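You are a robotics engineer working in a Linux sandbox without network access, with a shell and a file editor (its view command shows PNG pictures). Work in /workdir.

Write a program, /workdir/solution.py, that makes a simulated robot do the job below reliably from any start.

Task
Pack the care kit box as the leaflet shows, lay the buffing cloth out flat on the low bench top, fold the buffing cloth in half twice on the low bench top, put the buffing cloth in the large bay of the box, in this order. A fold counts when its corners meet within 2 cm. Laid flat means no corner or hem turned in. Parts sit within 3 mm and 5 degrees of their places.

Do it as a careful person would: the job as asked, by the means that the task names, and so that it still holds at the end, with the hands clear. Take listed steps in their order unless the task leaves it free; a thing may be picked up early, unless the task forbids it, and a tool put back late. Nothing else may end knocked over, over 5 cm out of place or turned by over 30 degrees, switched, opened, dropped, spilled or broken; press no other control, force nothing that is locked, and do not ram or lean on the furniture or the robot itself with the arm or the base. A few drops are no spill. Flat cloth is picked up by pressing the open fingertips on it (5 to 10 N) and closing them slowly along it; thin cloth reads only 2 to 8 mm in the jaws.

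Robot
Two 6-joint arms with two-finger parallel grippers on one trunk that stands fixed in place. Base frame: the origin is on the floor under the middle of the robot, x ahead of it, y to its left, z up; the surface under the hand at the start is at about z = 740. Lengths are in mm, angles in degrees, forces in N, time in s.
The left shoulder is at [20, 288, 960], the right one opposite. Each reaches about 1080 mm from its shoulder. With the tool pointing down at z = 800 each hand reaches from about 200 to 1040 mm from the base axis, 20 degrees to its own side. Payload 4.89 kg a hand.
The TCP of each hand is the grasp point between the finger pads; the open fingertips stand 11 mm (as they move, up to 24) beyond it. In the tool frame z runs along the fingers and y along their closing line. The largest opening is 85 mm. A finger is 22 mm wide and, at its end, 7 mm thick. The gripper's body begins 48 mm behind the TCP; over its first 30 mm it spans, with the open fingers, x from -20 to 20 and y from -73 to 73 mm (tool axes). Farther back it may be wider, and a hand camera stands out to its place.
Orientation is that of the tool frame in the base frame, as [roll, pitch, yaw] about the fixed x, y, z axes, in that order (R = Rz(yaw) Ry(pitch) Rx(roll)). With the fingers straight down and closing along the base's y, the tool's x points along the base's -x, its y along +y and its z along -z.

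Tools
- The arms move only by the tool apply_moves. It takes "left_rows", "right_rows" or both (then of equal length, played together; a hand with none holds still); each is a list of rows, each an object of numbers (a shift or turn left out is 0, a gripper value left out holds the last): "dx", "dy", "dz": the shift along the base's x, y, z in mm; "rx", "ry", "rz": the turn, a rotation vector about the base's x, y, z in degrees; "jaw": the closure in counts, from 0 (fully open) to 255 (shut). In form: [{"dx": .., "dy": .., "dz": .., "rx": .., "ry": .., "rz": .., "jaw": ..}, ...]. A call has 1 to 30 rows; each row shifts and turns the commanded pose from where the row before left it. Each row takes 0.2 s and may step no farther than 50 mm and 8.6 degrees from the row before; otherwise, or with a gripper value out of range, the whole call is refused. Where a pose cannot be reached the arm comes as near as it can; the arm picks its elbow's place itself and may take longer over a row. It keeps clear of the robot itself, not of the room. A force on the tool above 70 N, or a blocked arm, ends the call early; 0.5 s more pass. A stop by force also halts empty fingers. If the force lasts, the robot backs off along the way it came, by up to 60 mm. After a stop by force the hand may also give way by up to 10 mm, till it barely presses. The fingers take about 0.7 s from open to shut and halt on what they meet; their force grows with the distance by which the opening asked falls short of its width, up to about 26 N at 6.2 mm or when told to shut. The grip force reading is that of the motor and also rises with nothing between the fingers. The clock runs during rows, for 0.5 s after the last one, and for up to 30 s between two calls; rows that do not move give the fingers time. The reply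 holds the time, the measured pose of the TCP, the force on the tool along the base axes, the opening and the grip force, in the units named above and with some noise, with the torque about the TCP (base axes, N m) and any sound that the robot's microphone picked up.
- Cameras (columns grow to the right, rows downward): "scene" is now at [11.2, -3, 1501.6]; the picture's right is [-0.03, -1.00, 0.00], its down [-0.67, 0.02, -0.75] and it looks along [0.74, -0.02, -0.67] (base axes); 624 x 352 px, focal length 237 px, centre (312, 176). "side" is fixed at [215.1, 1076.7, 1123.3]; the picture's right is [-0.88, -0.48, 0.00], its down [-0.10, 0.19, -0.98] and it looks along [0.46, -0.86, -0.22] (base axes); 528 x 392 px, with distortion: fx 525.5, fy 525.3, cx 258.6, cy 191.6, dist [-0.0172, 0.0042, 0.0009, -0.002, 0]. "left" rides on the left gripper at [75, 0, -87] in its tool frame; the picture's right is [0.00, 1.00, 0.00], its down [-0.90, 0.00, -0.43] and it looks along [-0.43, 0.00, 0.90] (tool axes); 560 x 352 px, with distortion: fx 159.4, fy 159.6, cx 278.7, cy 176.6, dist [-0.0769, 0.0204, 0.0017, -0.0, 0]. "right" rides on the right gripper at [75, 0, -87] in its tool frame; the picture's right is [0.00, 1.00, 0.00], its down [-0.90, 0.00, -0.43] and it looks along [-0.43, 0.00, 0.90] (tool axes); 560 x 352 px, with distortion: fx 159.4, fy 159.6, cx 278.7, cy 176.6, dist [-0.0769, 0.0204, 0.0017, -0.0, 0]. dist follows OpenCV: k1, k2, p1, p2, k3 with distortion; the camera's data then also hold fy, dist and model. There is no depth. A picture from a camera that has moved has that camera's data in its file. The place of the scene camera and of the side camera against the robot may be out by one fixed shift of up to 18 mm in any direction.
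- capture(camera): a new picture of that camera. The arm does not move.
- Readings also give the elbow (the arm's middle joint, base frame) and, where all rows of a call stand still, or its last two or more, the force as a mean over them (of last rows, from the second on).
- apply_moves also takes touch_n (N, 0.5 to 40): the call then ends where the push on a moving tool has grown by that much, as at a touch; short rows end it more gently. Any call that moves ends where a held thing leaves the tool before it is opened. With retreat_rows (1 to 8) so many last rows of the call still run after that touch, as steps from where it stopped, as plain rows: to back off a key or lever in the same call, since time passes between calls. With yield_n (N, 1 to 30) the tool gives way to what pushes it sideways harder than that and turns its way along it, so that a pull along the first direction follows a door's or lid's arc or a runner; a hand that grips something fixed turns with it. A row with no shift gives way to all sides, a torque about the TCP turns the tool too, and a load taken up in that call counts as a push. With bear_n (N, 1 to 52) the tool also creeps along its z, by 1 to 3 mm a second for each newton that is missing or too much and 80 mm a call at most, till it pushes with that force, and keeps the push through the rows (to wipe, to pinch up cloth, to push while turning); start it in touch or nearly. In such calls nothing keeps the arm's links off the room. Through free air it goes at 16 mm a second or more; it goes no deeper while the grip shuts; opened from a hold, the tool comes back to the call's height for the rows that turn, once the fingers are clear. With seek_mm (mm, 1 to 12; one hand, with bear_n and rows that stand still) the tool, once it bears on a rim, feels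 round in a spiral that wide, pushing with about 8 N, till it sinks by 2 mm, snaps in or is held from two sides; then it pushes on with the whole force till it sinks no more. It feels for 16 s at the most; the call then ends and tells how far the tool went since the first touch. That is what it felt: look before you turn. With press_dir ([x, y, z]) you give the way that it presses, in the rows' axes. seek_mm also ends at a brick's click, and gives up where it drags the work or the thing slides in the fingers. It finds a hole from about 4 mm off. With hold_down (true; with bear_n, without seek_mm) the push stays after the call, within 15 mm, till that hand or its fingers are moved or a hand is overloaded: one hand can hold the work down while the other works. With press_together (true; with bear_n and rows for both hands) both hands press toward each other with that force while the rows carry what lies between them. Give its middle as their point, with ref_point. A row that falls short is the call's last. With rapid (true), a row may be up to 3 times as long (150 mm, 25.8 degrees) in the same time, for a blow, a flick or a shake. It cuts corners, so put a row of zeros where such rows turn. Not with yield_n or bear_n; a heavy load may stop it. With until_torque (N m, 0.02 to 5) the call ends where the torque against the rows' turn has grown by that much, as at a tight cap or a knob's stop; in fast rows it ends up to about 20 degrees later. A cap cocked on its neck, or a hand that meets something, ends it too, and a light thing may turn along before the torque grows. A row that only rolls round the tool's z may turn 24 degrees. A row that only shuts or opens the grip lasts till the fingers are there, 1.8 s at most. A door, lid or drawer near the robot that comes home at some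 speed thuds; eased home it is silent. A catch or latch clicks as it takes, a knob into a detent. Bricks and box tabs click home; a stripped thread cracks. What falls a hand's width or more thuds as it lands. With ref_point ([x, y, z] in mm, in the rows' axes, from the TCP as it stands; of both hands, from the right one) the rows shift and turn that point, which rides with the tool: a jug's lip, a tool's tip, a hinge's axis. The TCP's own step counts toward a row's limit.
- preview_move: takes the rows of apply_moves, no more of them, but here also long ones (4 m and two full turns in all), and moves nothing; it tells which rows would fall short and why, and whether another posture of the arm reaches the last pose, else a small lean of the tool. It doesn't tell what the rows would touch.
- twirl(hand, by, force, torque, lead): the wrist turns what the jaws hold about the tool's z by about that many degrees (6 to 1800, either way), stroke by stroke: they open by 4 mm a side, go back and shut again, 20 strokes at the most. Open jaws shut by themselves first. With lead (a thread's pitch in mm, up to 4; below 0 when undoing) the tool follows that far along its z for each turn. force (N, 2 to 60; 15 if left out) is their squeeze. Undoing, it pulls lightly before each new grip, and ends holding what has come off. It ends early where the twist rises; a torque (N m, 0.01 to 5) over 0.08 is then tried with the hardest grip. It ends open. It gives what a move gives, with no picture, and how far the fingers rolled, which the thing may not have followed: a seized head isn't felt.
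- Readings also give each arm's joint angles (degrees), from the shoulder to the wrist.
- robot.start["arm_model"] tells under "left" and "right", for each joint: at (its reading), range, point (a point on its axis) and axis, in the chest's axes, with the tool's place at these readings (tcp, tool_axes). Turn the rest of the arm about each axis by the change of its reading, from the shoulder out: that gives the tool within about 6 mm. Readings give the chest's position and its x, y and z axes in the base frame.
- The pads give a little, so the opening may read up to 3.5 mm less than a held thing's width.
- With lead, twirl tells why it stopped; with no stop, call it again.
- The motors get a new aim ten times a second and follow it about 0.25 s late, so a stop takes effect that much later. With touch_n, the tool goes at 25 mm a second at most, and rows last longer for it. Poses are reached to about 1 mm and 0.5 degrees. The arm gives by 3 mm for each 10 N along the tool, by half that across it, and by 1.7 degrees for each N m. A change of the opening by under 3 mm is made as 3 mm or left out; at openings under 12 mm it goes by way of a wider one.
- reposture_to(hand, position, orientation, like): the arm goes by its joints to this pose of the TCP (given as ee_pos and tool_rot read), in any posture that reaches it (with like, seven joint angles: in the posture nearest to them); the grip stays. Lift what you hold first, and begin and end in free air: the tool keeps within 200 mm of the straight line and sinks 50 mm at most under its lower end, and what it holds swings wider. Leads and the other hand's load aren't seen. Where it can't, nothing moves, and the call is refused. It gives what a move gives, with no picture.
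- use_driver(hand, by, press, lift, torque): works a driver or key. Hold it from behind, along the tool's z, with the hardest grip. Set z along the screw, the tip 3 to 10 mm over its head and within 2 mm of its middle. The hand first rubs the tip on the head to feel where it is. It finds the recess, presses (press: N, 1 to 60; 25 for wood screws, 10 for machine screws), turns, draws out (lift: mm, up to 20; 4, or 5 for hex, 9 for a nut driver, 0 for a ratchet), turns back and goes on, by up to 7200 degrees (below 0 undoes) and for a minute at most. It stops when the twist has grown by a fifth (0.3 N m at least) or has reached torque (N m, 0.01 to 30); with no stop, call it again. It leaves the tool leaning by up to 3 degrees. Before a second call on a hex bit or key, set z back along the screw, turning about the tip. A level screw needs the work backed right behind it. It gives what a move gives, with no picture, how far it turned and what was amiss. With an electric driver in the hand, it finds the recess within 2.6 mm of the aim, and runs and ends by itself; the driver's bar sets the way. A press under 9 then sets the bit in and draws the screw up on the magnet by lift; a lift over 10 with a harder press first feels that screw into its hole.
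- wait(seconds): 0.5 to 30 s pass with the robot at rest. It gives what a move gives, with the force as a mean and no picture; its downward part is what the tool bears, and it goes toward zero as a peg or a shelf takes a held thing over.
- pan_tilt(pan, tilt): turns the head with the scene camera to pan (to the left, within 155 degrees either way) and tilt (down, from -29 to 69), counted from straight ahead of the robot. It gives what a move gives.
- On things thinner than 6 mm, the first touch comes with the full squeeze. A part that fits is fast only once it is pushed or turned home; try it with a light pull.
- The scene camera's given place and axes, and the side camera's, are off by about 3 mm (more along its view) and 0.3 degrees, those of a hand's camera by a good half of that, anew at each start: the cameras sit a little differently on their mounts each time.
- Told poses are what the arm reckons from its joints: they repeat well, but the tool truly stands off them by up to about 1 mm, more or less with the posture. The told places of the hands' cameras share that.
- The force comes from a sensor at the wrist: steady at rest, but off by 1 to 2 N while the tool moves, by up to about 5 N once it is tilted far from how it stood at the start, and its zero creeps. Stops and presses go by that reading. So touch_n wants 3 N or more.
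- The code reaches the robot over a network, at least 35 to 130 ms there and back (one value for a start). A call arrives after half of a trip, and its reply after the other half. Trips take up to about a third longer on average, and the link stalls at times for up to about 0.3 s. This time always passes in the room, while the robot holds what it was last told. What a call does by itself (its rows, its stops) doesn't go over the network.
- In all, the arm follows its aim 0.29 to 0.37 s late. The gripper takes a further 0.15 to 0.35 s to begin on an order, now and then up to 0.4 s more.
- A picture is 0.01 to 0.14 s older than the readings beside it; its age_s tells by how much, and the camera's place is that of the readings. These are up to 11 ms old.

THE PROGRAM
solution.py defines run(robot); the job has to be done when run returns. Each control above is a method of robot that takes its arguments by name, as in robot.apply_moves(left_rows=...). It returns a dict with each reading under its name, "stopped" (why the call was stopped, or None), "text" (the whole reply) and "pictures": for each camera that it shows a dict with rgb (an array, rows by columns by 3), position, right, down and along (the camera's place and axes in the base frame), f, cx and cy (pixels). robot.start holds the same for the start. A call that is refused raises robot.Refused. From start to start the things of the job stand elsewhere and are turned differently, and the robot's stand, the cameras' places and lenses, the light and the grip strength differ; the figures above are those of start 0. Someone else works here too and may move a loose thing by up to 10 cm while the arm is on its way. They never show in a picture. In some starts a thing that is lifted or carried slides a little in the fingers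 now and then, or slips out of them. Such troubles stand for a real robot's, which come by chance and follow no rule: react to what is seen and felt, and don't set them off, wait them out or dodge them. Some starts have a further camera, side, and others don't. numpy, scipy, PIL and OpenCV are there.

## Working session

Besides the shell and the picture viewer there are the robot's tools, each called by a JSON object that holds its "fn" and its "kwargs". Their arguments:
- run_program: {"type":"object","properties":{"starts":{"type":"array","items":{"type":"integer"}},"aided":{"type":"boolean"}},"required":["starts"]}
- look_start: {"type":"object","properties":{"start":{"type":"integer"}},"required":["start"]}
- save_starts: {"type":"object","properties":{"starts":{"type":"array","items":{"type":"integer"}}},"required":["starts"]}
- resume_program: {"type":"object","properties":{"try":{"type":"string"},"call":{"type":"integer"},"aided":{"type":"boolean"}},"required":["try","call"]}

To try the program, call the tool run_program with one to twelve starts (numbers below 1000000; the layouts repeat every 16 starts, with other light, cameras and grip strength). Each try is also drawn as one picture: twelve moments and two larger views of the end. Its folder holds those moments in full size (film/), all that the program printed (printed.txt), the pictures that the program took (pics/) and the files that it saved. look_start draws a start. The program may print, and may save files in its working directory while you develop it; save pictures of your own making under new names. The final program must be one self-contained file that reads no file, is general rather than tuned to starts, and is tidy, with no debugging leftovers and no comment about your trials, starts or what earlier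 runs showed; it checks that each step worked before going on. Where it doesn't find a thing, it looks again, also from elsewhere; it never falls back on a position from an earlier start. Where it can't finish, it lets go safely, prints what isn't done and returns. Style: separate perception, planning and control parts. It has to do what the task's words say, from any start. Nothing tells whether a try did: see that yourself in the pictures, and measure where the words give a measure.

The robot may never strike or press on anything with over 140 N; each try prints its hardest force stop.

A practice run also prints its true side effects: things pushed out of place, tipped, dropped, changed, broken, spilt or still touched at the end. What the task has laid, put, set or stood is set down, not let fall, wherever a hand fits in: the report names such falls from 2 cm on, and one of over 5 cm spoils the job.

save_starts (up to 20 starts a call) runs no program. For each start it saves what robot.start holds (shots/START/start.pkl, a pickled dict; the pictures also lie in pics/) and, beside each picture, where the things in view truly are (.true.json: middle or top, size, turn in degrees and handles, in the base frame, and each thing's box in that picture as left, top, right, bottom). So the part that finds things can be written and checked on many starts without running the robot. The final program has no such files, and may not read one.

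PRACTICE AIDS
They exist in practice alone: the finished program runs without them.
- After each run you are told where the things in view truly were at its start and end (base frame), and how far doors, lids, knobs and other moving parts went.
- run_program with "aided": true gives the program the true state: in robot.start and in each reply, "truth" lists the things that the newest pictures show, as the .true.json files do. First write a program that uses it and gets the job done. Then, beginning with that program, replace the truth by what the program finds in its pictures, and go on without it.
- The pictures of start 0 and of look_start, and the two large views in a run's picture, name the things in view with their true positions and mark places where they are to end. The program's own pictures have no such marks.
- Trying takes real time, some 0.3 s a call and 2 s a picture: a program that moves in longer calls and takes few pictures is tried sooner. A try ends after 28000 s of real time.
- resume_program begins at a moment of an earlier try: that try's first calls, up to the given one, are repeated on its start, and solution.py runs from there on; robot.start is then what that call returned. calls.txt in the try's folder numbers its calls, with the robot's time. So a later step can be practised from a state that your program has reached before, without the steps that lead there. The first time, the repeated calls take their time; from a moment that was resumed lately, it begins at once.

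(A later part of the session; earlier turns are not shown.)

```bash
cd /workdir; ls dev; wc -l dev/p[0-9]*.py
```

```text
base0.py
bench.sh
brief.sh
build.sh
c1.py
c2.py
c3.py
c4.py
c5.py
cbrief.sh
cshow.py
e1.py
e10.py
e11.py
e12.py
e13.py
e14.py
e15.py
e16.py
e17.py
e18.py
e19.py
e2.py
e20.py
e21.py
e3.py
e4.py
e5.py
e6.py
e7.py
e8.py
e9.py
last.sh
lib.py
m1.py
mock.py
mont.py
p00_head.py
p05_shapes.py
p10_view.py
p12_find.py
p14_fit.py
p16_cloth.py
p20_scene.py
p30_kin.py
p32_plan.py
p34_cloth_plan.py
p40_ctl.py
p42_eyes.py
p44_pack.py
p46_cloth.py
p90_run.py
pshow.py
sub.py
t_bench.py
t_box.py
t_cal.py
t_cal0.py
t_find.py
t_plan.py
top.py
truth.py
v_drape.py
x_clog.py
x_cloth.py
x_cloth2.py
x_dbg.py
x_short.py
x_tc.py
x_util.py
   110 dev/p00_head.py
   177 dev/p05_shapes.py
    90 dev/p10_view.py
   218 dev/p12_find.py
    99 dev/p14_fit.py
   161 dev/p16_cloth.py
   144 dev/p20_scene.py
    51 dev/p30_kin.py
   273 dev/p32_plan.py
   172 dev/p34_cloth_plan.py
   140 dev/p40_ctl.py
   115 dev/p42_eyes.py
   253 dev/p44_pack.py
   353 dev/p46_cloth.py
    99 dev/p90_run.py
  2455 total
```

```bash
cd /workdir; cat dev/p20_scene.py
```

```text
# ======================================================================================
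# Perception: what is known of the bench
# ======================================================================================
def level_pose(p, yaw):
    return Pose(np.asarray(p, float), turn(yaw * Z))


def on_bench(box):
    return level_pose(at_height(box.p, BENCH_Z + BOX.half[2]), bearing(box.R[:, 0]))


def tilt_of(pose):
    return angle_between(pose.R[:, 2], Z)


def plain_pose(shape, pose):
    """Of the poses in which a symmetrical part looks the same, the one that is most nearly upright."""
    R = pose.R
    if shape is DIVIDER and (R[2, 2] if abs(R[2, 2]) > 0.7 else R[2, 1]) < 0 or shape is CORK and R[2, 2] < 0:
        R = R @ turn(180 * X)
    if isinstance(shape, Turned):
        R = frame_from(R[:, 2], np.cross(Z, R[:, 2]) if tilt_of(Pose(pose.p, R)) % 175 > 5 else Y)
    return Pose(pose.p, R)


def around(p, distance):
    return p[:2] - distance, p[:2] + distance


class Scene:
    """The last known places of the rigid things, the cloth's footprint and the bench's front edge."""

    def __init__(self):
        self.front = None
        self.places = {}
        self.packed = []
        self.cloth = np.zeros((0, 3))

    def solids(self, without=None):
        return [(shape, pose) for shape, pose in self.places.items() if shape not in (without, BOARD)]

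    def seat(self, part):
        """Where a part belongs."""
        if part in WELLS:
            return self.places[RACK] @ Pose(vec(WELLS[part], 0, RACK.half[2] - RACK.depth + part.height / 2), np.eye(3))
        along = SLOTS_Y if part is DIVIDER else SMALL_BAY_Y
        return self.places[BOX] @ level_pose((0, along, BOX.half[2] - BOX.depth + part.height / 2), 0)

    def put_box(self, pose):
        """Notes the box's place; what is packed goes with it."""
        for part in self.packed:
            self.places[part] = pose @ self.places[BOX].inverse() @ self.places[part]
        self.places[BOX] = pose

    def refit_box(self, views, guess, others=()):
        """Fits the box, with what is packed in it, near a guess; tells whether it is there."""
        guess = on_bench(guess)
        inside = [(part, self.places[BOX].inverse() @ self.places[part]) for part in self.packed]
        whole = Assembly([(BOX, level_pose((0, 0, 0), 0))] + [(part, pose) for part, pose in inside if part not in WELLS])
        others = [(part, guess @ pose) for part, pose in inside if part in WELLS] + list(others)
        fit = best_fit(whole, views, guess, (7, 7, 0.15 if all(v.calibrated for v in views) else 2, 0.05, 0.05, 2), others, guess.R)
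        if fit.support < 0.6 or fit.count < 40:
            return False
        self.put_box(fit.pose)
        return True

    def find_box(self, views, region, others=()):
        """Looks for the box within region; which way round it lies is taken from its last place."""
        rim = find_dark_rectangle(views, BOX.bay, BENCH_Z + BOX.height, region)
        if rim is None:
            return False
        last = bearing(self.places[BOX].R[:, 0]) if BOX in self.places else 0.0
        return self.refit_box(views, level_pose(rim.p, last + wrap(bearing(rim.R[:, 0]) - last, 180)), others)

    def orient_box(self, views):
        """Tells the empty box's ends apart by its slots."""
        ways = [self.places[BOX], self.places[BOX] @ level_pose((0, 0, 0), 180)]
        darkness = [slot_darkness(views, way) for way in ways]
        self.places[BOX] = ways[int(np.argmax(darkness))]
        return abs(darkness[0] - darkness[1]) > 0.08

    def find_board(self, views, region):
        top = find_dark_rectangle(views, BOARD.size[:2] - 4, BENCH_Z + BOARD.height, region)
        if top is not None:
            self.places[BOARD] = level_pose(top.p - BOARD.half[2] * Z, 90 + wrap(bearing(top.R[:, 0]) - 90, 180))

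    def refit_part(self, part, views, guesses):
        """Fits a part near the best of some guesses, either way round, level or tilted; tells whether it is there."""
        others = self.solids(without=part)
        ways = [np.eye(3)] + {TIN: [turn(180 * X)], RACK: [turn(180 * Z)]}.get(part, [])

        def rated(fitter, guess, level):
            tip = 0.5 if level else 6
            fit = fitter(part, views, settled(part, guess) if level else guess, (3, 3, 3, tip, tip, 6), others)
            match = colour_match(part, views, fit.pose, others)
            return 0.5 * match + 2 * fit.support + 0.1 * level, match, level, fit

        rough = [rated(fit_edges, Pose(guess.p, guess.R @ R), level) for guess in guesses for R in ways for level in (False, True)]
        fine = [rated(best_fit, fit.pose, level) for _, _, level, fit in sorted(rough, key=lambda entry: -entry[0])[:3]]
        rating, match, _, fit = max(fine, key=lambda entry: entry[0])
        self.last = match, fit.support, fit.count
        if rating < 1.45 or match < -0.1 or fit.support < 0.5 or fit.count < 35:
            return False
        self.places[part] = plain_pose(part, fit.pose)
        return True

    def find_part(self, part, views, region):
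        (x0, y0), high = region
        guesses = search(part, views, ((max(x0, self.front - 15), y0), high), self.solids(without=part))
        if part in self.places:
            guesses.append(self.places[part])
        if region[1][1] > self.places[BOX].p[1] - BOX.half[0] and (part not in WELLS or RACK in self.packed):
            guesses.append(self.seat(part))
        return self.refit_part(part, views, guesses)

    def has_gone(self, part, views):
        """Whether the views show that a part is no longer at its last place."""
        return colour_match(part, views, self.places[part], self.solids(without=part), unseen=1.0) < -0.2

    def obstacles(self, middle, without=None, reach=220.0):
        """Points on all that stands near a place, and the room that a hand has to leave to each."""
        floor = bench_grid(around(middle, reach), 5).reshape(-1, 3)
        ground = [floor[floor[:, 0] > self.front - 3]]
        things = [self.cloth + height * Z for height in (3, 15, 30, 42)]
        for shape, pose in self.places.items():
            if shape is BOARD:
                ground.append(pose.to_world(BOARD.skin[BOARD.normals[:, 2] >= 0]))
                things += [pose.to_world(HOLDER.skin + holder) for holder in HOLDERS]
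            elif shape is BOX:
                things.append(pose.to_world(BOX.skin[(BOX.hollow_distance(BOX.skin) > 0) & (BOX.normals[:, 2] >= 0)]))
            elif shape is not without:
                things.append(pose.to_world(shape.skin))
        near = lambda points: points[(np.abs(points[:, :2] - middle[:2]) < reach).all(axis=1)]
        return near(np.concatenate(ground)), near(np.concatenate(things))

    def skyline(self, a, b, width=110.0):
        """The height of the tallest thing near the way from a to b."""
        _, things = self.obstacles((a + b) / 2, reach=norm(b - a) / 2 + width)
        way = (b - a)[:2]
        shares = np.clip((things[:, :2] - a[:2]) @ way / max(way @ way, 1.0), 0, 1)
        near = np.linalg.norm(things[:, :2] - a[:2] - shares[:, None] * way, axis=1) < width
        return float(things[near, 2].max(initial=BENCH_Z + BOARD.height))
```

```bash
cd /workdir; cat dev/p44_pack.py
```

```text
# ======================================================================================
# Control: packing the rigid parts
# ======================================================================================
TRIES = ((0, 0), (0, 0), (0, 0.7), (0, -0.7), (0, 0), (0.7, 0), (-0.7, 0))      # offsets from a seat as seen
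JIGGLE = ((1, 0), (0, 1), (-1, 0), (-1, 0), (0, -1), (0, -1), (1, 0), (1, 0), (0, 1), (-1, 0))


class Packer:
    """The left hand slides the box; the right one fetches the parts and fits them in."""

    def __init__(self, body, eyes, scene):
        self.body, self.eyes, self.scene = body, eyes, scene
        self.held = None        # the pose of the carried part in the frame of the tool that holds it

    def slide_box(self, y):
        """Slides the box to this y near the front edge, its small bay toward the robot."""
        goal = box_goal(self.scene, y)
        self.eyes.park("right")
        for _ in range(6):
            self.eyes.find_box("left")
            if is_at_work(self.scene, y):
                self.eyes.park("left")
                return
            tools = plan_box_drag(self.body.arms["left"], self.scene, goal)
            self.eyes.travel("left", way_in(tools[0], self.scene.skyline(tools[0].p, tools[0].p, 250) + 85)[0], jaw=BOX_OPENING)
            self.body.move("left", tools[0].raised(25))
            if not self.body.touch("left", tools[0], 8) and 6 < self.body.set_jaw("left", 0) < 12:
                if not self.body.follow({"left": tools[1:]}, step=22):
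                    self.scene.put_box(goal)
            self.body.set_jaw("left", BOX_OPENING)
            self.body.follow({"left": [self.body.pose("left").raised(70)]})
        raise Failed("the box could not be moved to its working place")

    def pack(self, part):
        may_fit, trouble, offsets = True, None, itertools.cycle(TRIES)
        for _ in range(20):
            try:
                views = self.eyes.locate(part)
                kind, pick = plan_move(self.body.arms["right"], self.scene, part, may_fit)
                self.take(part, pick, views)
                may_fit = True
                if kind == "hand over":
                    self.hand_over(part, pick.hold)
                    self.put_aside("left", part)
                    self.eyes.park("left")
                elif kind == "set":
                    self.set_down("right", part, pick.goal)
                elif not self.fit_in(part, pick.goal, offsets):
                    raise Failed(f"the {part.name} would not go in")
                elif self.press_home(part):
                    self.scene.places[part] = self.scene.seat(part)
                    self.scene.packed.append(part)
                    return
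                else:
                    may_fit = False
                    self.eyes.find_box("right")
            except Failed as failure:
                trouble = failure
                self.recover(part)
        raise Failed(f"the {part.name} is not in its place ({trouble})")

    def recover(self, part):
        """Empties the hands and makes sure of the box."""
        if self.held is not None and self.body.holds("right"):
            with contextlib.suppress(Failed):
                self.put_aside("right", part)
        for hand in HANDS:
            self.body.let_go(hand)
        self.held = None
        self.eyes.park("left")
        self.eyes.find_box("right")
        if not is_at_work(self.scene, PACKING_Y, 2.5):
            self.slide_box(PACKING_Y)

    def take(self, part, pick, views):
        """Grips a part, after a last look from over it."""
        planned = self.scene.places[part]
        above, near, _ = way_in(pick.tool, CLEAR_Z)
        self.eyes.travel("right", above, jaw=pick.opening)
        self.body.move("right", near.raised(min(35, above.p[2] - near.p[2])))
        view = self.eyes.view("right")
        if any(self.scene.has_gone(p, [view]) for p in PARTS if p in self.scene.places and norm(self.scene.places[p].p - planned.p) < 120):
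            raise Failed(f"the {part.name} or a neighbour has moved")
        pose = fit_edges(part, views + [view], planned, (2, 2, 2, 3, 3, 3), self.scene.solids(without=part)).pose
        tool = pose @ planned.inverse() @ pick.tool
        self.body.move("right", tool.backed(APPROACH))
        if self.body.touch("right", tool, 6) and norm(self.body.pose("right").p - tool.p) > 3:
            self.body.follow({"right": [tool.backed(APPROACH)]})
            raise Failed(f"the hand met something at the {part.name}")
        if not -3.6 < self.body.set_jaw("right", 0) - pick.hold.width < 2.5:
            raise Failed(f"the {part.name} is not in the fingers")
        held = self.body.pose("right").inverse() @ tool @ pick.hold.tool.inverse()
        self.held = Pose(held.p + (pick.hold.tool.inverse().p - held.p) * Y, held.R)
        del self.scene.places[part]

    def hanging(self, hand):
        return self.body.pose(hand) @ self.held

    def carry(self, hand, part, goal):
        """Carries the part, low over the things on the bench, till it hangs in this pose."""
        self.body.move(hand, self.body.plumb(hand, -15), step=15)
        start, load = self.body.aims[hand], self.held.to_world(part.skin)
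        self.body.move(hand, *plan_carry(self.body.arms[hand], self.scene, self.body.joints(hand), start, goal @ self.held.inverse(), load), step=35)

    def check_hold(self, hand, part, view):
        """Notes how the part sits in the fingers, where it may have slid."""
        if not self.body.holds(hand):
            raise Failed(f"the {part.name} slipped from the fingers")
        tool = self.body.pose(hand)
        steady = fit_edges(part, [view], tool @ self.held, (1.5, 1.5, 0.15, 0.15, 0.15, 0.4), (), tool.R)
        slid = best_fit(part, [view], tool @ self.held, (4, 0.5, 5, 0.3, 6, 0.3), (), tool.R)
        self.held = tool.inverse() @ (slid if slid.count > 1.3 * steady.count + 3 else steady).pose

    def set_down(self, hand, part, goal):
        self.carry(hand, part, goal.raised(25))
        self.check_hold(hand, part, self.eyes.view(hand))
        tool = goal @ self.held.inverse()
        self.body.move(hand, tool.raised(8))
        self.body.touch(hand, tool.raised(-8), 4)
        self.scene.places[part] = self.hanging(hand)
        self.release(hand)

    def put_aside(self, hand, part):
        hold = Hold(self.held.inverse(), self.body.opening(hand), 0)
        goal = placing(self.body.arms[hand], self.scene, part, hold, standing_spots(self.scene, part))
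        if goal is None:
            raise Failed(f"there is no room for the {part.name}")
        self.set_down(hand, part, goal)

    def release(self, hand):
        self.held = None
        self.body.set_jaw(hand, self.body.opening(hand) + 11)
        self.body.move(hand, *way_in(self.body.pose(hand), CLEAR_Z)[1::-1])

    def hand_over(self, part, hold):
        """Passes a slab from the right hand to the left, which then holds it by its upper edge."""
        pose, taking = plan_handover(self.scene, part, hold)
        self.carry("right", part, pose)
        self.check_hold("right", part, self.eyes.view("right"))
        tool = self.hanging("right") @ taking.tool
        self.eyes.travel("left", tool.backed(80), jaw=taking.width + 30)
        self.body.move("left", tool.backed(30))
        if self.body.touch("left", tool, 8) or not self.body.is_at("left", tool) or abs(self.body.set_jaw("left", 0) - taking.width) > 3.6:
            raise Failed(f"the left hand missed the {part.name}")
        self.body.set_jaw("right", hold.width + 20)
        self.body.move("right", self.body.pose("right").backed(70))
        self.eyes.park("right")
        self.held = taking.tool.inverse()
        if taking.tool.R[2, 2] > 0:
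            self.held = self.held @ Pose(np.zeros(3), turn(180 * X))

    def sight(self, part):
        """From one picture: the pose of the part in the hand, and its seat."""
        view = self.eyes.view("right")
        self.check_hold("right", part, view)
        hanging = [(part, self.hanging("right"))]
        box = self.scene.places[BOX]
        if not (self.scene.refit_box([view], box, hanging) or self.scene.find_box([view], around(box.p, 130), hanging)):
            raise Failed("the box is out of sight")
        return self.hanging("right"), self.scene.seat(part)

    def line_up(self, part, stance, height):
        """Brings the part in the hand to a pose (given against its seat), but this much higher, as nearly as the arm can."""
        for _ in range(4):
            hanging, seat = self.sight(part)
            wanted = (seat @ stance).raised(height)
            miss = np.abs(wanted.p - hanging.p)
            if miss[:2].max() < 0.6 and miss[2] < 1.5 and (part in WELLS or np.abs(turn_of(wanted.R @ hanging.R.T)).max() < 0.35):
                return
            tool = wanted @ self.held.inverse()
            if miss[:2].max() > 8:
                self.body.move("right", self.body.plumb("right", hanging.p[2] - wanted.p[2] - 20), tool.raised(20), step=20)
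            if miss.max() > 3:
                self.body.move("right", tool, step=20)
            else:
                self.body.nudge("right", tool)

    def fit_in(self, part, goal, offsets):
        """Lowers a part into its seat and lets go; tells whether it went in. If not, it is still in the hand."""
        depth = RACK.depth if part in WELLS else BOX.depth
        stance, gripped = self.scene.seat(part).inverse() @ goal, self.held
        self.carry("right", part, goal.raised(depth + 25))
        self.sight(part)
        for along, across in itertools.islice(offsets, 3):
            if norm(turn_of(self.held.R @ gripped.R.T)) > 5:
                return False
            self.line_up(part, stance.shifted(vec(along, across, 0)), depth + (8 if part in WELLS else 5))
            hover = self.body.pose("right").p[2]
            if self.enter_well(part) if part in WELLS else self.enter_box(part):
                self.scene.places[part] = self.scene.seat(part)
                self.release("right")
                return True
            swivelled = self.above(part) < depth - 8        # with one end on the rim and the other one deep in
            self.body.move("right", self.body.plumb("right", self.body.pose("right").p[2] - hover), step=10)
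            if swivelled:
                return False
        return False

    def above(self, part):
        return self.hanging("right").p[2] - self.scene.seat(part).p[2]

    def descend(self, part, height, force):
        """Lowers the part in the hand to this height over its seat; tells whether it met something."""
        return self.body.touch("right", self.body.plumb("right", self.above(part) - height), force, step=4)

    def jiggle(self, sinking):
        self.body.send({"right": [{"dx": dx, "dy": dy, "dz": -sinking / len(JIGGLE)} for dx, dy in JIGGLE] + [{}]})

    def bottom(self, part, depth):
        """Lowers a part that has entered its seat as far as the fingers can follow; returns how far it fell short."""
        tips = self.body.pose("right").to_world([(x, 0, fingertip(self.body.opening("right"))) for x in (-11, 11)])[:, 2].min()
        room = tips - (self.scene.seat(part).p[2] - part.height / 2 + depth) - 2
        lowest = -1.5 if part is DIVIDER else max(self.above(part) - room, -1.5)
        if self.above(part) > max(lowest, 0) + 1:
            self.descend(part, lowest, 6)
        return self.above(part) - max(lowest, 0)

    def enter_box(self, part):
        """A slab swivels in the fingers before a rim is felt, so it always goes in with a jiggle."""
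        self.descend(part, BOX.depth - 1.2, 3)
        self.jiggle(1.5)
        self.jiggle(2.0)
        return self.bottom(part, BOX.depth) < 5

    def enter_well(self, part):
        if self.descend(part, RACK.depth - 8, 3):
            rim = self.above(part)
            self.jiggle(1.5)
            if self.descend(part, rim - 8, 4) and self.above(part) > rim - 3:
                self.body.send({"right": [{}, {}]}, bear_n=7, seek_mm=3, press_dir=[0, 0, -1])
            if self.above(part) > max(rim - 5, RACK.depth - 6):
                return False
        self.bottom(part, RACK.depth)
        return True

    def press_home(self, part):
        """Presses a part down with the shut fingers; tells whether its top is as low as it should be, and it looks right."""
        seat = self.scene.seat(part)
        top = seat.to_world((RACK_BRIDGE if part is RACK else 0, 0, part.height / 2))
        tool = tool_down(top + fingertip(0) * Z, min((-90, 90), key=lambda yaw: abs(yaw - bearing(-self.body.pose("right").R[:, 0]))))
        self.eyes.travel("right", Pose(at_height(tool.p, CLEAR_Z + 15), tool.R), jaw=0)
        view = self.eyes.view("right")
        self.scene.refit_box([view], self.scene.places[BOX], [(part, seat)])
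        if norm(self.scene.seat(part).p - seat.p) > 8 or colour_match(part, [view], self.scene.seat(part), self.scene.solids(without=part)) < 0:
            return False
        tool = tool.shifted(self.scene.seat(part).p - seat.p)
        self.body.move("right", tool.raised(18))
        met = self.body.touch("right", tool.raised(-6), 7, step=4)
        height = self.body.pose("right").p[2] - tool.p[2]
        self.body.move("right", self.body.plumb("right", self.body.pose("right").p[2] - CLEAR_Z))
        return met and -4.5 < height < 2
```

```bash
cd /workdir; cat dev/p46_cloth.py
```

```text
# ======================================================================================
# Control: handling the cloth
# ======================================================================================
PRESS_DOWN = [0, 0, -1]
HIGH_LOOK_Z = 1075.0


class ClothHands:
    """What the hands can do with the cloth."""

    def __init__(self, body, eyes, scene):
        self.body, self.eyes, self.scene = body, eyes, scene

    def find(self, height=HIGH_LOOK_Z, z=CLOTH_Z):
        """Looks at the cloth from above till all its outline has been seen."""
        front = self.scene.front
        near = self.scene.cloth.mean(axis=0) if len(self.scene.cloth) else vec(front + 200, CLOTH_Y - 100, 0)
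        hand, other = HANDS if near[1] > 60 else HANDS[::-1]
        self.eyes.park(other)
        region = (front - 70, -480), (front + 500, 480)
        look = lambda p, shift: self.eyes.look(hand, at_height(p + shift, height), at_height(p, BENCH_Z), yaws=(0, 30, -30))
        views = [look(near, side * (height - BENCH_Z) / 5 * Y) for side in (-1, 1)]
        for elsewhere in (vec(0, -220, 0), vec(0, 220, 0), vec(160, 0, 0), vec(-100, 0, 0)):
            outline = Outline(views, region, z)
            if outline and outline.sure.all():
                break
            views.append(look(outline.points[~outline.sure].mean(axis=0) if outline else near + elsewhere, 0 * Y))
        sight = ClothSight(views, region, z)
        if not sight.outline:
            raise Failed("the cloth wasn't found")
        self.scene.cloth = at_height(sight.outline.middle, BENCH_Z)[None]
        return sight

    def look_again(self, hand, corner, reach=25.0):
        """A corner as the hand's camera shows it from close by, or None."""
        return Outline([self.eyes.view(hand)], around(corner.p, 90), corner.p[2]).corner_near(corner, reach)

    def pinch(self, hand, corner, later, inside=False):
        """Pinches up the cloth at a corner that is later to point along this bearing; returns the Pinch."""
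        arm = self.body.arms[hand]
        pinch = plan_pinch(arm, corner, later)
        if pinch is None:
            raise Failed("the cloth is out of reach")
        self.eyes.travel(hand, tips_reaching(arm, at_height(corner.p, CLEAR_Z - 24), pinch.yaw), jaw=85)
        self.body.move(hand, pinch.tool.raised(65))
        outline = Outline([self.eyes.view(hand)], around(corner.p, 90))
        if not outline or outline.gaps([corner.p])[0] > 25 and not inside:
            raise Failed("the cloth has moved")
        seen = outline.corner_near(corner, 25)
        if seen:
            pinch = Pinch(pinch.tool.shifted(seen.p - corner.p), pinch.yaw, pinch.out)
        self.body.move(hand, pinch.tool.raised(50 if inside else 22), jaw=PINCH_OPENING)
        self.body.touch(hand, pinch.tool.raised(-10), 4)
        closing = [{"jaw": jaw_counts(opening)} for opening in np.linspace(PINCH_OPENING, 12, 5)[1:]]
        self.body.send({hand: closing + [{"jaw": 255}, {}]}, bear_n=6, press_dir=PRESS_DOWN)
        self.body.move(hand, self.body.pose(hand).raised(20), step=15)
        if not self.has_cloth(hand):
            raise Failed("the cloth is not in the fingers")
        return pinch

    def tips(self, hand):
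        return self.body.pose(hand).to_world(fingertip(0) * Z)

    def has_cloth(self, hand):
        return 0.15 < self.body.opening(hand) < 12 and self.body.squeeze(hand) > 1

    def carry(self, paths, step=30.0):
        """Moves hands that hold the cloth; they have to keep it."""
        self.body.go(paths, step=step)
        if not all(self.has_cloth(hand) for hand in paths):
            raise Failed("the cloth slipped from the fingers")

    def unpinch(self, hand):
        """Sets the pinched cloth on the bench and spreads its pleat by opening the fingers on it."""
        self.body.touch(hand, self.body.plumb(hand, 40), 3)
        opening = [{"jaw": jaw_counts(opening)} for opening in np.linspace(0, PINCH_OPENING, 5)[1:]]
        self.body.send({hand: opening + [{}]}, bear_n=3, press_dir=PRESS_DOWN)
        self.lift_off([hand])

    def set_hem(self, margins):
        """Lets go of a hem that is held just over the bench, and pats down its corners, which keep some bend."""
        corners = {hand: self.tips(hand) + margins[hand] + 2 * X for hand in HANDS}
        self.body.send({hand: [{"jaw": jaw_counts(48)}, {}, {}] for hand in HANDS})
        self.body.go({hand: [self.body.pose(hand).backed(30)] for hand in HANDS}, step=15)
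        toe, paths = toe_for(corners.values()) * 1.5, {hand: [] for hand in HANDS}
        for hand, (inset, z) in itertools.product(HANDS, ((22, 42), (22, 42), (21, 0), (21, 12), (8, 14), (8, 0), (8, 75))):
            tool = reachable_hem_tool(self.body.arms[hand], at_height(corners[hand] - inset * vec(1, SIDES[hand], 0), CLOTH_Z + z), 90, SIDES[hand], toe)
            paths[hand].append(tool.raised(11 * abs(tool.R[2, 0]) + 7 * abs(tool.R[2, 1]) - 0.5))
        self.body.go({hand: path[:2] for hand, path in paths.items()}, jaw=0)
        self.body.go({hand: path[2:] for hand, path in paths.items()}, step=7)

    def lift_off(self, hands):
        self.body.go({hand: [self.body.pose(hand).raised(70)] for hand in hands}, step=20)

    def slide(self, frames, presses, opening=0.0, force=4.0):
        """Presses the fingertips on the cloth and slides it along the bench (see slide_paths)."""
        paths = slide_paths(self.body.arms, frames, presses, self.scene.front)
        for hand in HANDS:
            if hand not in paths:
                self.eyes.park(hand)
        for hand in sorted(paths, key=lambda hand: self.body.is_at(hand, PARKED[hand])):
            path = paths[hand] = [tool.backed(fingertip(opening) - fingertip(0)) for tool in paths[hand]]
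            above = at_height(path[0].to_world(fingertip(opening) * Z), CLEAR_Z - 40)
            self.eyes.travel(hand, tips_reaching(self.body.arms[hand], above, presses[hand][1] + bearing(frames[0].R[:, 0])), jaw=opening)
        self.body.go({hand: [path[0].raised(25)] for hand, path in paths.items()})
        for hand, path in paths.items():
            self.body.touch(hand, path[0].raised(-10), 3)
            path[:] = [tool.raised(self.body.aims[hand].p[2] - path[0].p[2]) for tool in path]
        self.body.follow(paths, step=14, bear_n=force, press_dir=PRESS_DOWN)
        self.lift_off(list(paths))
        self.scene.cloth = (frames[-1] @ frames[0].inverse()).to_world(self.scene.cloth)

    def steer(self, *frames):
        """Slides and turns the cloth as a whole, with the right hand's open fingertips on either side of a point."""
        first, last = (bearing(frames[i].R[:, 0]) for i in (0, -1))
        self.slide(frames, {"right": (np.zeros(3), wrap(first - last) / 2 - first)}, opening=85, force=5)

    def draw_to_edge(self, ends, insets):
        """Drags the cloth by the ends of a hem till that stands out over the front edge; returns them there."""
        hem, length = hem_frame(ends)
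        goal = level_pose((self.scene.front - OVERHANG, CLOTH_Y, CLOTH_Z), 0)
        aside = {hand: SIDES[hand] * max(length / 2 - insets[hand] - 12, 72) for hand in HANDS}
        self.slide([hem, goal], {hand: (vec(max(40, self.scene.front + 20 - end.p[0]), aside[hand], 0), 0.0) for hand, end in ends.items()})
        return {hand: self.end_at_edge(self.eyes.view(hand), end, SIDES[hand] * insets[hand]) for hand, end in sheet_ends(goal, (0, length)).items()}

    def end_at_edge(self, view, expected, inset, overhang=OVERHANG):
        """The end of a hem that has been drawn over the front edge, and is to be gripped inset to the right of it."""
        outline = Outline([view], around(expected.p, 110), CLOTH_Z - 4)
        y = (outline.corner_near(expected, 25) or expected).p[1]
        hem = outline.points[np.abs(outline.points[:, 1] - y + inset) < 8, 0]
        if not len(hem) or not -10 < self.scene.front - hem.min() - overhang < 13:
            raise Failed("the cloth's hem is not at the edge")
        return Corner(vec(hem.min(), y, CLOTH_Z), expected.out, expected.flaw)

    def grip_hem(self, places, toe=0.0, opening=45.0, z=BENCH_Z - 1, overhang=OVERHANG):
        """Takes the hem that stands out over the front edge. Places are {hand: (y, the camera's side)}."""
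        x = self.scene.front - 1 - toe / 6
        stages = [(x - overhang - 29, 860, 60), (x - overhang - 31, 800, 45), (x - overhang - 21, z + 12, HEM_PITCH + 3)]
        self.body.go({h: [hem_tool((sx, y, sz), pitch, 0, side, toe) for sx, sz, pitch in stages] for h, (y, side) in places.items()}, jaw=opening)
        self.body.go({h: [hem_tool((x, y, z), HEM_PITCH, 0, side, toe)] for h, (y, side) in places.items()}, step=15)
        self.body.send({hand: [{"jaw": 255}, {}] for hand in places})
        for hand in places:
            if self.body.opening(hand) > 6:         # cloth stands on edge between the pads: draw it straight and take it anew
                self.body.send({hand: [{"dx": -3, "dz": 2}, {}, {"jaw": jaw_counts(20)}, {"dx": 3, "dz": -2}, {}]})
                self.body.set_jaw(hand, 0)
        if not all(self.has_cloth(hand) for hand in places):
            raise Failed("the hem is not in the fingers")
        return {hand: vec(x, y, z) for hand, (y, _) in places.items()}

    def grip_ends(self, ends, insets):
        """Takes such a hem beside its ends ({hand: Corner}). Returns the places of the fingertips, the margins from
        these to the corners once the hem points away from the robot, and the hands' toe."""
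        places = {hand: end.p[1] - SIDES[hand] * insets[hand] for hand, end in ends.items()}
        toe = toe_for(places.values())
        tips = self.grip_hem({hand: (y, SIDES[hand]) for hand, y in places.items()}, toe)
        return tips, {hand: (tips[hand] - ends[hand].p) * (1, -1, 0) for hand in HANDS}, toe

    def trail(self, hand, yaw):
        """Lets the cloth hang from one hand and trails it down along the bench."""
        start, tips = bearing(-self.body.pose(hand).R[:, 0]), self.tips(hand)
        way = lambda along, z: vec(self.scene.front + 140, CLOTH_Y - 25 + SIDES[hand] * along, z)
        stages = [(at_height(tips, max(tips[2], 860)), start), (way(30, 1130), start), (way(-120, 1140), yaw), (way(-170, 1135), yaw),
                  (way(-110, 1080), yaw), (way(170, BENCH_Z + 55), yaw), (way(195, BENCH_Z + 35), yaw)]
        self.carry({hand: [tips_reaching(self.body.arms[hand], p, yaw) for p, yaw in stages]})
        self.scene.cloth = way(0, BENCH_Z)[None]

    def drop(self):
        """Sets down what the hands hold, opens them and draws them back."""
        holding = [hand for hand in HANDS if self.has_cloth(hand)]
        for hand in HANDS:
            now = self.body.pose(hand)
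            if hand not in holding[-1:]:
                self.body.set_jaw(hand, PINCH_OPENING)
                self.body.follow({hand: [now.backed(40), Pose(at_height(now.backed(40).p, max(now.p[2], CLEAR_Z)), now.R)]})
                self.body.follow({hand: [PARKED[hand]]})
            else:
                holding = [hand]
        for hand in holding:
            with contextlib.suppress(Failed):
                if self.body.pose(hand).p[2] > BENCH_Z + 75:
                    self.trail(hand, 0.0)
            self.unpinch(hand)


class Spreader:
    """Lays the cloth out flat: hung from both hands, it is drawn onto the bench over the front edge."""
    ROUNDS = 14

    def __init__(self, hands):
        self.hands, self.body, self.eyes, self.scene = hands, hands.body, hands.eyes, hands.scene

    def spread(self):
        """Returns the near hem of the flat cloth."""
        trouble, before, stalls, tries = "it stays folded", 0.0, 0, 0
        for number in range(self.ROUNDS):
            try:
                sight = self.hands.find()
                hem, openness = best_hem(sight), sight.openness()
                if openness < min(before + 0.02, 0.95):
                    stalls += 1 if openness > 0.6 else 2
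                before = 0.0
                if is_in_box(self.scene, sight.outline):
                    self.fetch(sight)
                elif not hem or openness < 0.35 or stalls > 1:
                    stalls, tries = 0, tries + 1
                    self.open_out(first_hold(sight, max(tries - 2, 0)))
                elif abs(bearing(hem_frame(hem)[0].R[:, 0])) > 60:
                    self.swing(sight, hem)
                elif openness > 0.95 and sight.unevenness() < 7.5 + number / 4 and sight.outline.points[:, 0].min() > self.scene.front:
                    return hem
                else:
                    self.turn_over(hem)
                    before = openness
            except Failed as failure:
                trouble, stalls = failure, stalls + 1
                self.hands.drop()
        raise Failed(f"the cloth is not laid out flat ({trouble})")

    def fetch(self, sight):
        """Takes cloth that lies badly in or on the box back to the bare bench."""
        self.hands.pinch("left", Corner(sight.outline.core - 18 * X, -X, 9.0), 180, inside=True)
        self.hands.carry({"left": [tips_reaching(self.body.arms["left"], at_height(self.hands.tips("left"), 1120), 0)]})
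        self.hands.trail("left", 0.0)
        self.hands.unpinch("left")

    def swing(self, sight, hem):
        """Turns the cloth so that a hem faces the robot."""
        frame = hem_frame(hem)[0]
        start = Pose(sight.outline.core, frame.R)
        place = start.to_local(frame.p)
        self.hands.steer(start, level_pose((self.scene.front + 60 - place[0], CLOTH_Y - place[1] / 2, start.p[2]), 0))

    def open_out(self, corner):
        """Takes one corner, trails the cloth from it, takes a second hold, and lays the cloth."""
        if plan_pinch(self.body.arms["right"], corner, -90) is None:
            start = level_pose(corner.p - 45 * corner.out, 0)
            goal = start.shifted(130 * unit(vec(self.scene.front + 100, CLOTH_Y, start.p[2]) - start.p))
            self.hands.slide([start, goal], {"right": (np.zeros(3), 0.0)})
            return
        right = self.hands.pinch("right", corner, -90)
        self.hands.trail("right", right.yaw_for(-90))
        held = self.hands.tips("right")
        middle = at_height(held + 250 * Y, BENCH_Z)
        outline = Outline([self.eyes.look("left", at_height(middle, 1040), middle, yaws=(0, 30, -30))], around(middle, 220))
        if not outline:
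            raise Failed("the trailing cloth is out of sight")
        second = second_hold(outline, held)
        swing = 90 - bearing(second.p - held)
        left = self.hands.pinch("left", second, bearing(second.out) + swing)
        yaws = {"left": left.yaw + swing, "right": right.yaw_for(swing - 80)}
        self.lay(lambda hand, p, _: tips_reaching(self.body.arms[hand], p, yaws[hand]), CLOTH_Y - 25, 100, 25, stretch=80)
        for hand in HANDS:
            self.hands.unpinch(hand)

    def turn_over(self, hem):
        """Takes the cloth by a hem and lays it anew, so that the other corners hang out and pass over the edge."""
        insets = hem_insets(hem)
        tips, margins, toe = self.hands.grip_ends(self.hands.draw_to_edge(hem, insets), insets)
        tool_at = lambda hand, p, pitch: reachable_hem_tool(self.body.arms[hand], p, pitch, SIDES[hand], toe)
        self.hands.carry({h: [tool_at(h, tips[h] + 16 * Z, HEM_PITCH), tool_at(h, tips[h] + vec(30, 0, 60), 35)] for h in HANDS}, step=20)
        self.lay(tool_at, CLOTH_Y, norm(tips["left"] - tips["right"]) / 2, OVERHANG)
        self.hands.set_hem(margins)

    def lay(self, tool_at, y, half, depth, stretch=0.0):
        """Lets the cloth hang from both hands, which hold it depth from its hem, and draws it onto the bench."""
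        front = self.scene.front
        both = lambda *stages: {h: [tool_at(h, vec(front + x, y + SIDES[h] * half, z), pitch) for x, z, pitch in stages] for h in HANDS}
        self.hands.carry(both((110, 900, 60), (60, 1045, 75)))
        if stretch:
            self.body.follow({hand: [self.body.aims[hand].shifted(SIDES[hand] * stretch * Y)] for hand in HANDS}, step=5, touch_n=3)
            half = norm(self.hands.tips("left") - self.hands.tips("right")) / 2 - 5
        end = CLOTH_SIDE - depth + 22
        self.hands.carry(both((-30, 1040, 75), (-30, 900, 75), (70, 800, 78), (end - 50, 770, 82), (end, 750, 86)))
        self.scene.cloth = vec(front + 160, CLOTH_Y, BENCH_Z)[None]


class Folder:
    """Folds the flat cloth twice, each time by a hem that stands out over the front edge, and lays it in the box."""
    ARC = ((0, 755, HEM_PITCH), (39, 790, 30), (108, 850, 55), (152, 845, 70), (224, 772, 84))     # the fingertips' x, z and pitch
    INSETS = dict.fromkeys(HANDS, HEM_INSET)
    DEPTH = 25.0        # the packet is gripped this far in
    LAYING = ((135, 155, 60), (94, 130, 60), (39, 106, 60), (-1, 82, 60), (-27, 50, 63), (-41, 13, 67))       # along the bay, height, pitch
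    PATS = ((-44, 0), (-61, 0), (-44, 50), (-60, 60), (-44, -50), (-60, -60))      # along and across the bay

    def __init__(self, hands):
        self.hands, self.body, self.eyes, self.scene = hands, hands.body, hands.eyes, hands.scene

    def measure(self, folds):
        """The pose and size of the cloth; None unless it lies on the bench as the neat rectangle that so many folds make."""
        sight = self.hands.find(1000, CLOTH_Z + 3)
        neat = sight.misfold(folds) < FOLD_LIMIT and not is_in_box(self.scene, sight.outline)
        return sheet_frame(sight.outline.sheet()) if neat else None

    def fold_over(self, ends, folds):
        """Grips the hem beside its ends ({hand: Corner}) and lays each on the corner across from it."""
        tips, margins, toe = self.hands.grip_ends(ends, self.INSETS)
        tool_at = lambda hand, p, z, pitch: reachable_hem_tool(self.body.arms[hand], at_height(p, z), pitch, SIDES[hand], toe)
        self.hands.carry({h: [tool_at(h, tips[h] + x * X, z, pitch) for x, z, pitch in self.ARC] for h in HANDS}, step=20)
        targets = {}
        for hand in HANDS:
            expected = Corner(at_height(ends[hand].p + CLOTH_SIDE * X, CLOTH_Z + 1), heading(45 * SIDES[hand]), 0.0)
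            targets[hand] = (self.hands.look_again(hand, expected, 35) or expected).p
        goals = landings(norm(tips["left"] - tips["right"]) - 1, margins, targets, folds)
        self.hands.carry({hand: [tool_at(hand, goals[hand], 751 + toe / 5, 86)] for hand in HANDS}, step=10)
        self.hands.set_hem(margins)
        self.scene.cloth = ((targets["left"] + targets["right"]) / 2 - FOLDED_SIDE / 2 * X)[None]

    def first_fold(self, hem):
        self.fold_over(self.hands.draw_to_edge(hem, self.INSETS), 1)

    def to_edge(self, sheet, size, y, overhang):
        """Turns folded cloth square and slides it till its near edge stands out over the bench's; returns that edge's ends there."""
        turned, goal = (level_pose((self.scene.front + x, y, sheet.p[2]), 0) for x in (norm(size) / 2 + 5, size[0] / 2 - overhang))
        self.hands.steer(sheet, turned, goal)
        self.eyes.travel("right", tips_down((self.scene.front + 46 - overhang, y, BENCH_Z + 85), 0))
        view = self.eyes.view("right")
        return {h: self.hands.end_at_edge(view, end, SIDES[h] * HEM_INSET, overhang) for h, end in sheet_ends(goal, size).items()}

    def second_fold(self, strip, size):
        if size[0] < size[1]:
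            strip, size = strip @ level_pose((0, 0, 0), 90), size[::-1]
        self.fold_over(self.to_edge(strip, size, CLOTH_Y, OVERHANG), 2)

    def bay(self):
        """The pose of the middle of the large bay's floor, its x toward the right wall."""
        return self.scene.places[BOX] @ level_pose((0, LARGE_BAY_Y, BOX.half[2] - BOX.depth), 180)

    def stow(self, packet, size):
        """Takes the packet by the edge across from its last fold, so that no layer can shift, and lays it in the large bay,
        drawing it in over the rim."""
        y = hem_frame(self.to_edge(packet @ level_pose((0, 0, 0), 180), size, 0.0, self.DEPTH))[0].p[1]
        self.eyes.park("right")
        tip = self.hands.grip_hem({"left": (y, -1)}, opening=58, z=BENCH_Z + 1, overhang=self.DEPTH)["left"]
        over = lambda along, z, pitch, across=0: hem_tool(self.bay().to_world((along, across, z)), pitch, bearing(self.bay().R[:, 0]), -1)
        rise = [hem_tool(tip + vec(dx, 0, dz), pitch, 0, -1) for dx, dz, pitch in ((0, 16, HEM_PITCH), (20, 70, 40), (60, 190, 60))]
        self.hands.carry({"left": rise + [over(190, 195, 60), over(90, 215, 60)]}, step=25)
        view, box = self.eyes.view("left"), self.scene.places[BOX]
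        view.clear &= ndimage.maximum_filter(greenness(view), 7) < 0.19
        if not (self.scene.refit_box([view], box) or self.scene.find_box([view], around(box.p, 130))):
            raise Failed("the box is out of sight")
        self.hands.carry({"left": [over(140, 195, 60)] + [over(*stage) for stage in self.LAYING]}, step=15)
        self.body.send({"left": [{"jaw": jaw_counts(28)}, {}, {}]})
        self.body.move("left", self.body.pose("left").backed(self.DEPTH + 35), step=15)
        self.body.move("left", over(self.PATS[0][0], 50, 90), jaw=0)
        self.body.move("left", *(over(along, z, 90, across) for along, across in self.PATS for z in (28, 4, 28)), over(along=-55, z=70, pitch=90), step=9)
        self.scene.cloth = self.bay().p[None]

    def is_stowed(self):
        """Whether the packet lies neatly within the large bay."""
        sight = self.hands.find(1000, self.bay().p[2] + 6)
        return sight.misfold(2) < FOLD_LIMIT and np.abs(self.bay().to_local(sight.outline.points)[:, :2]).max() < BOX.bay[0] / 2 + 4
```

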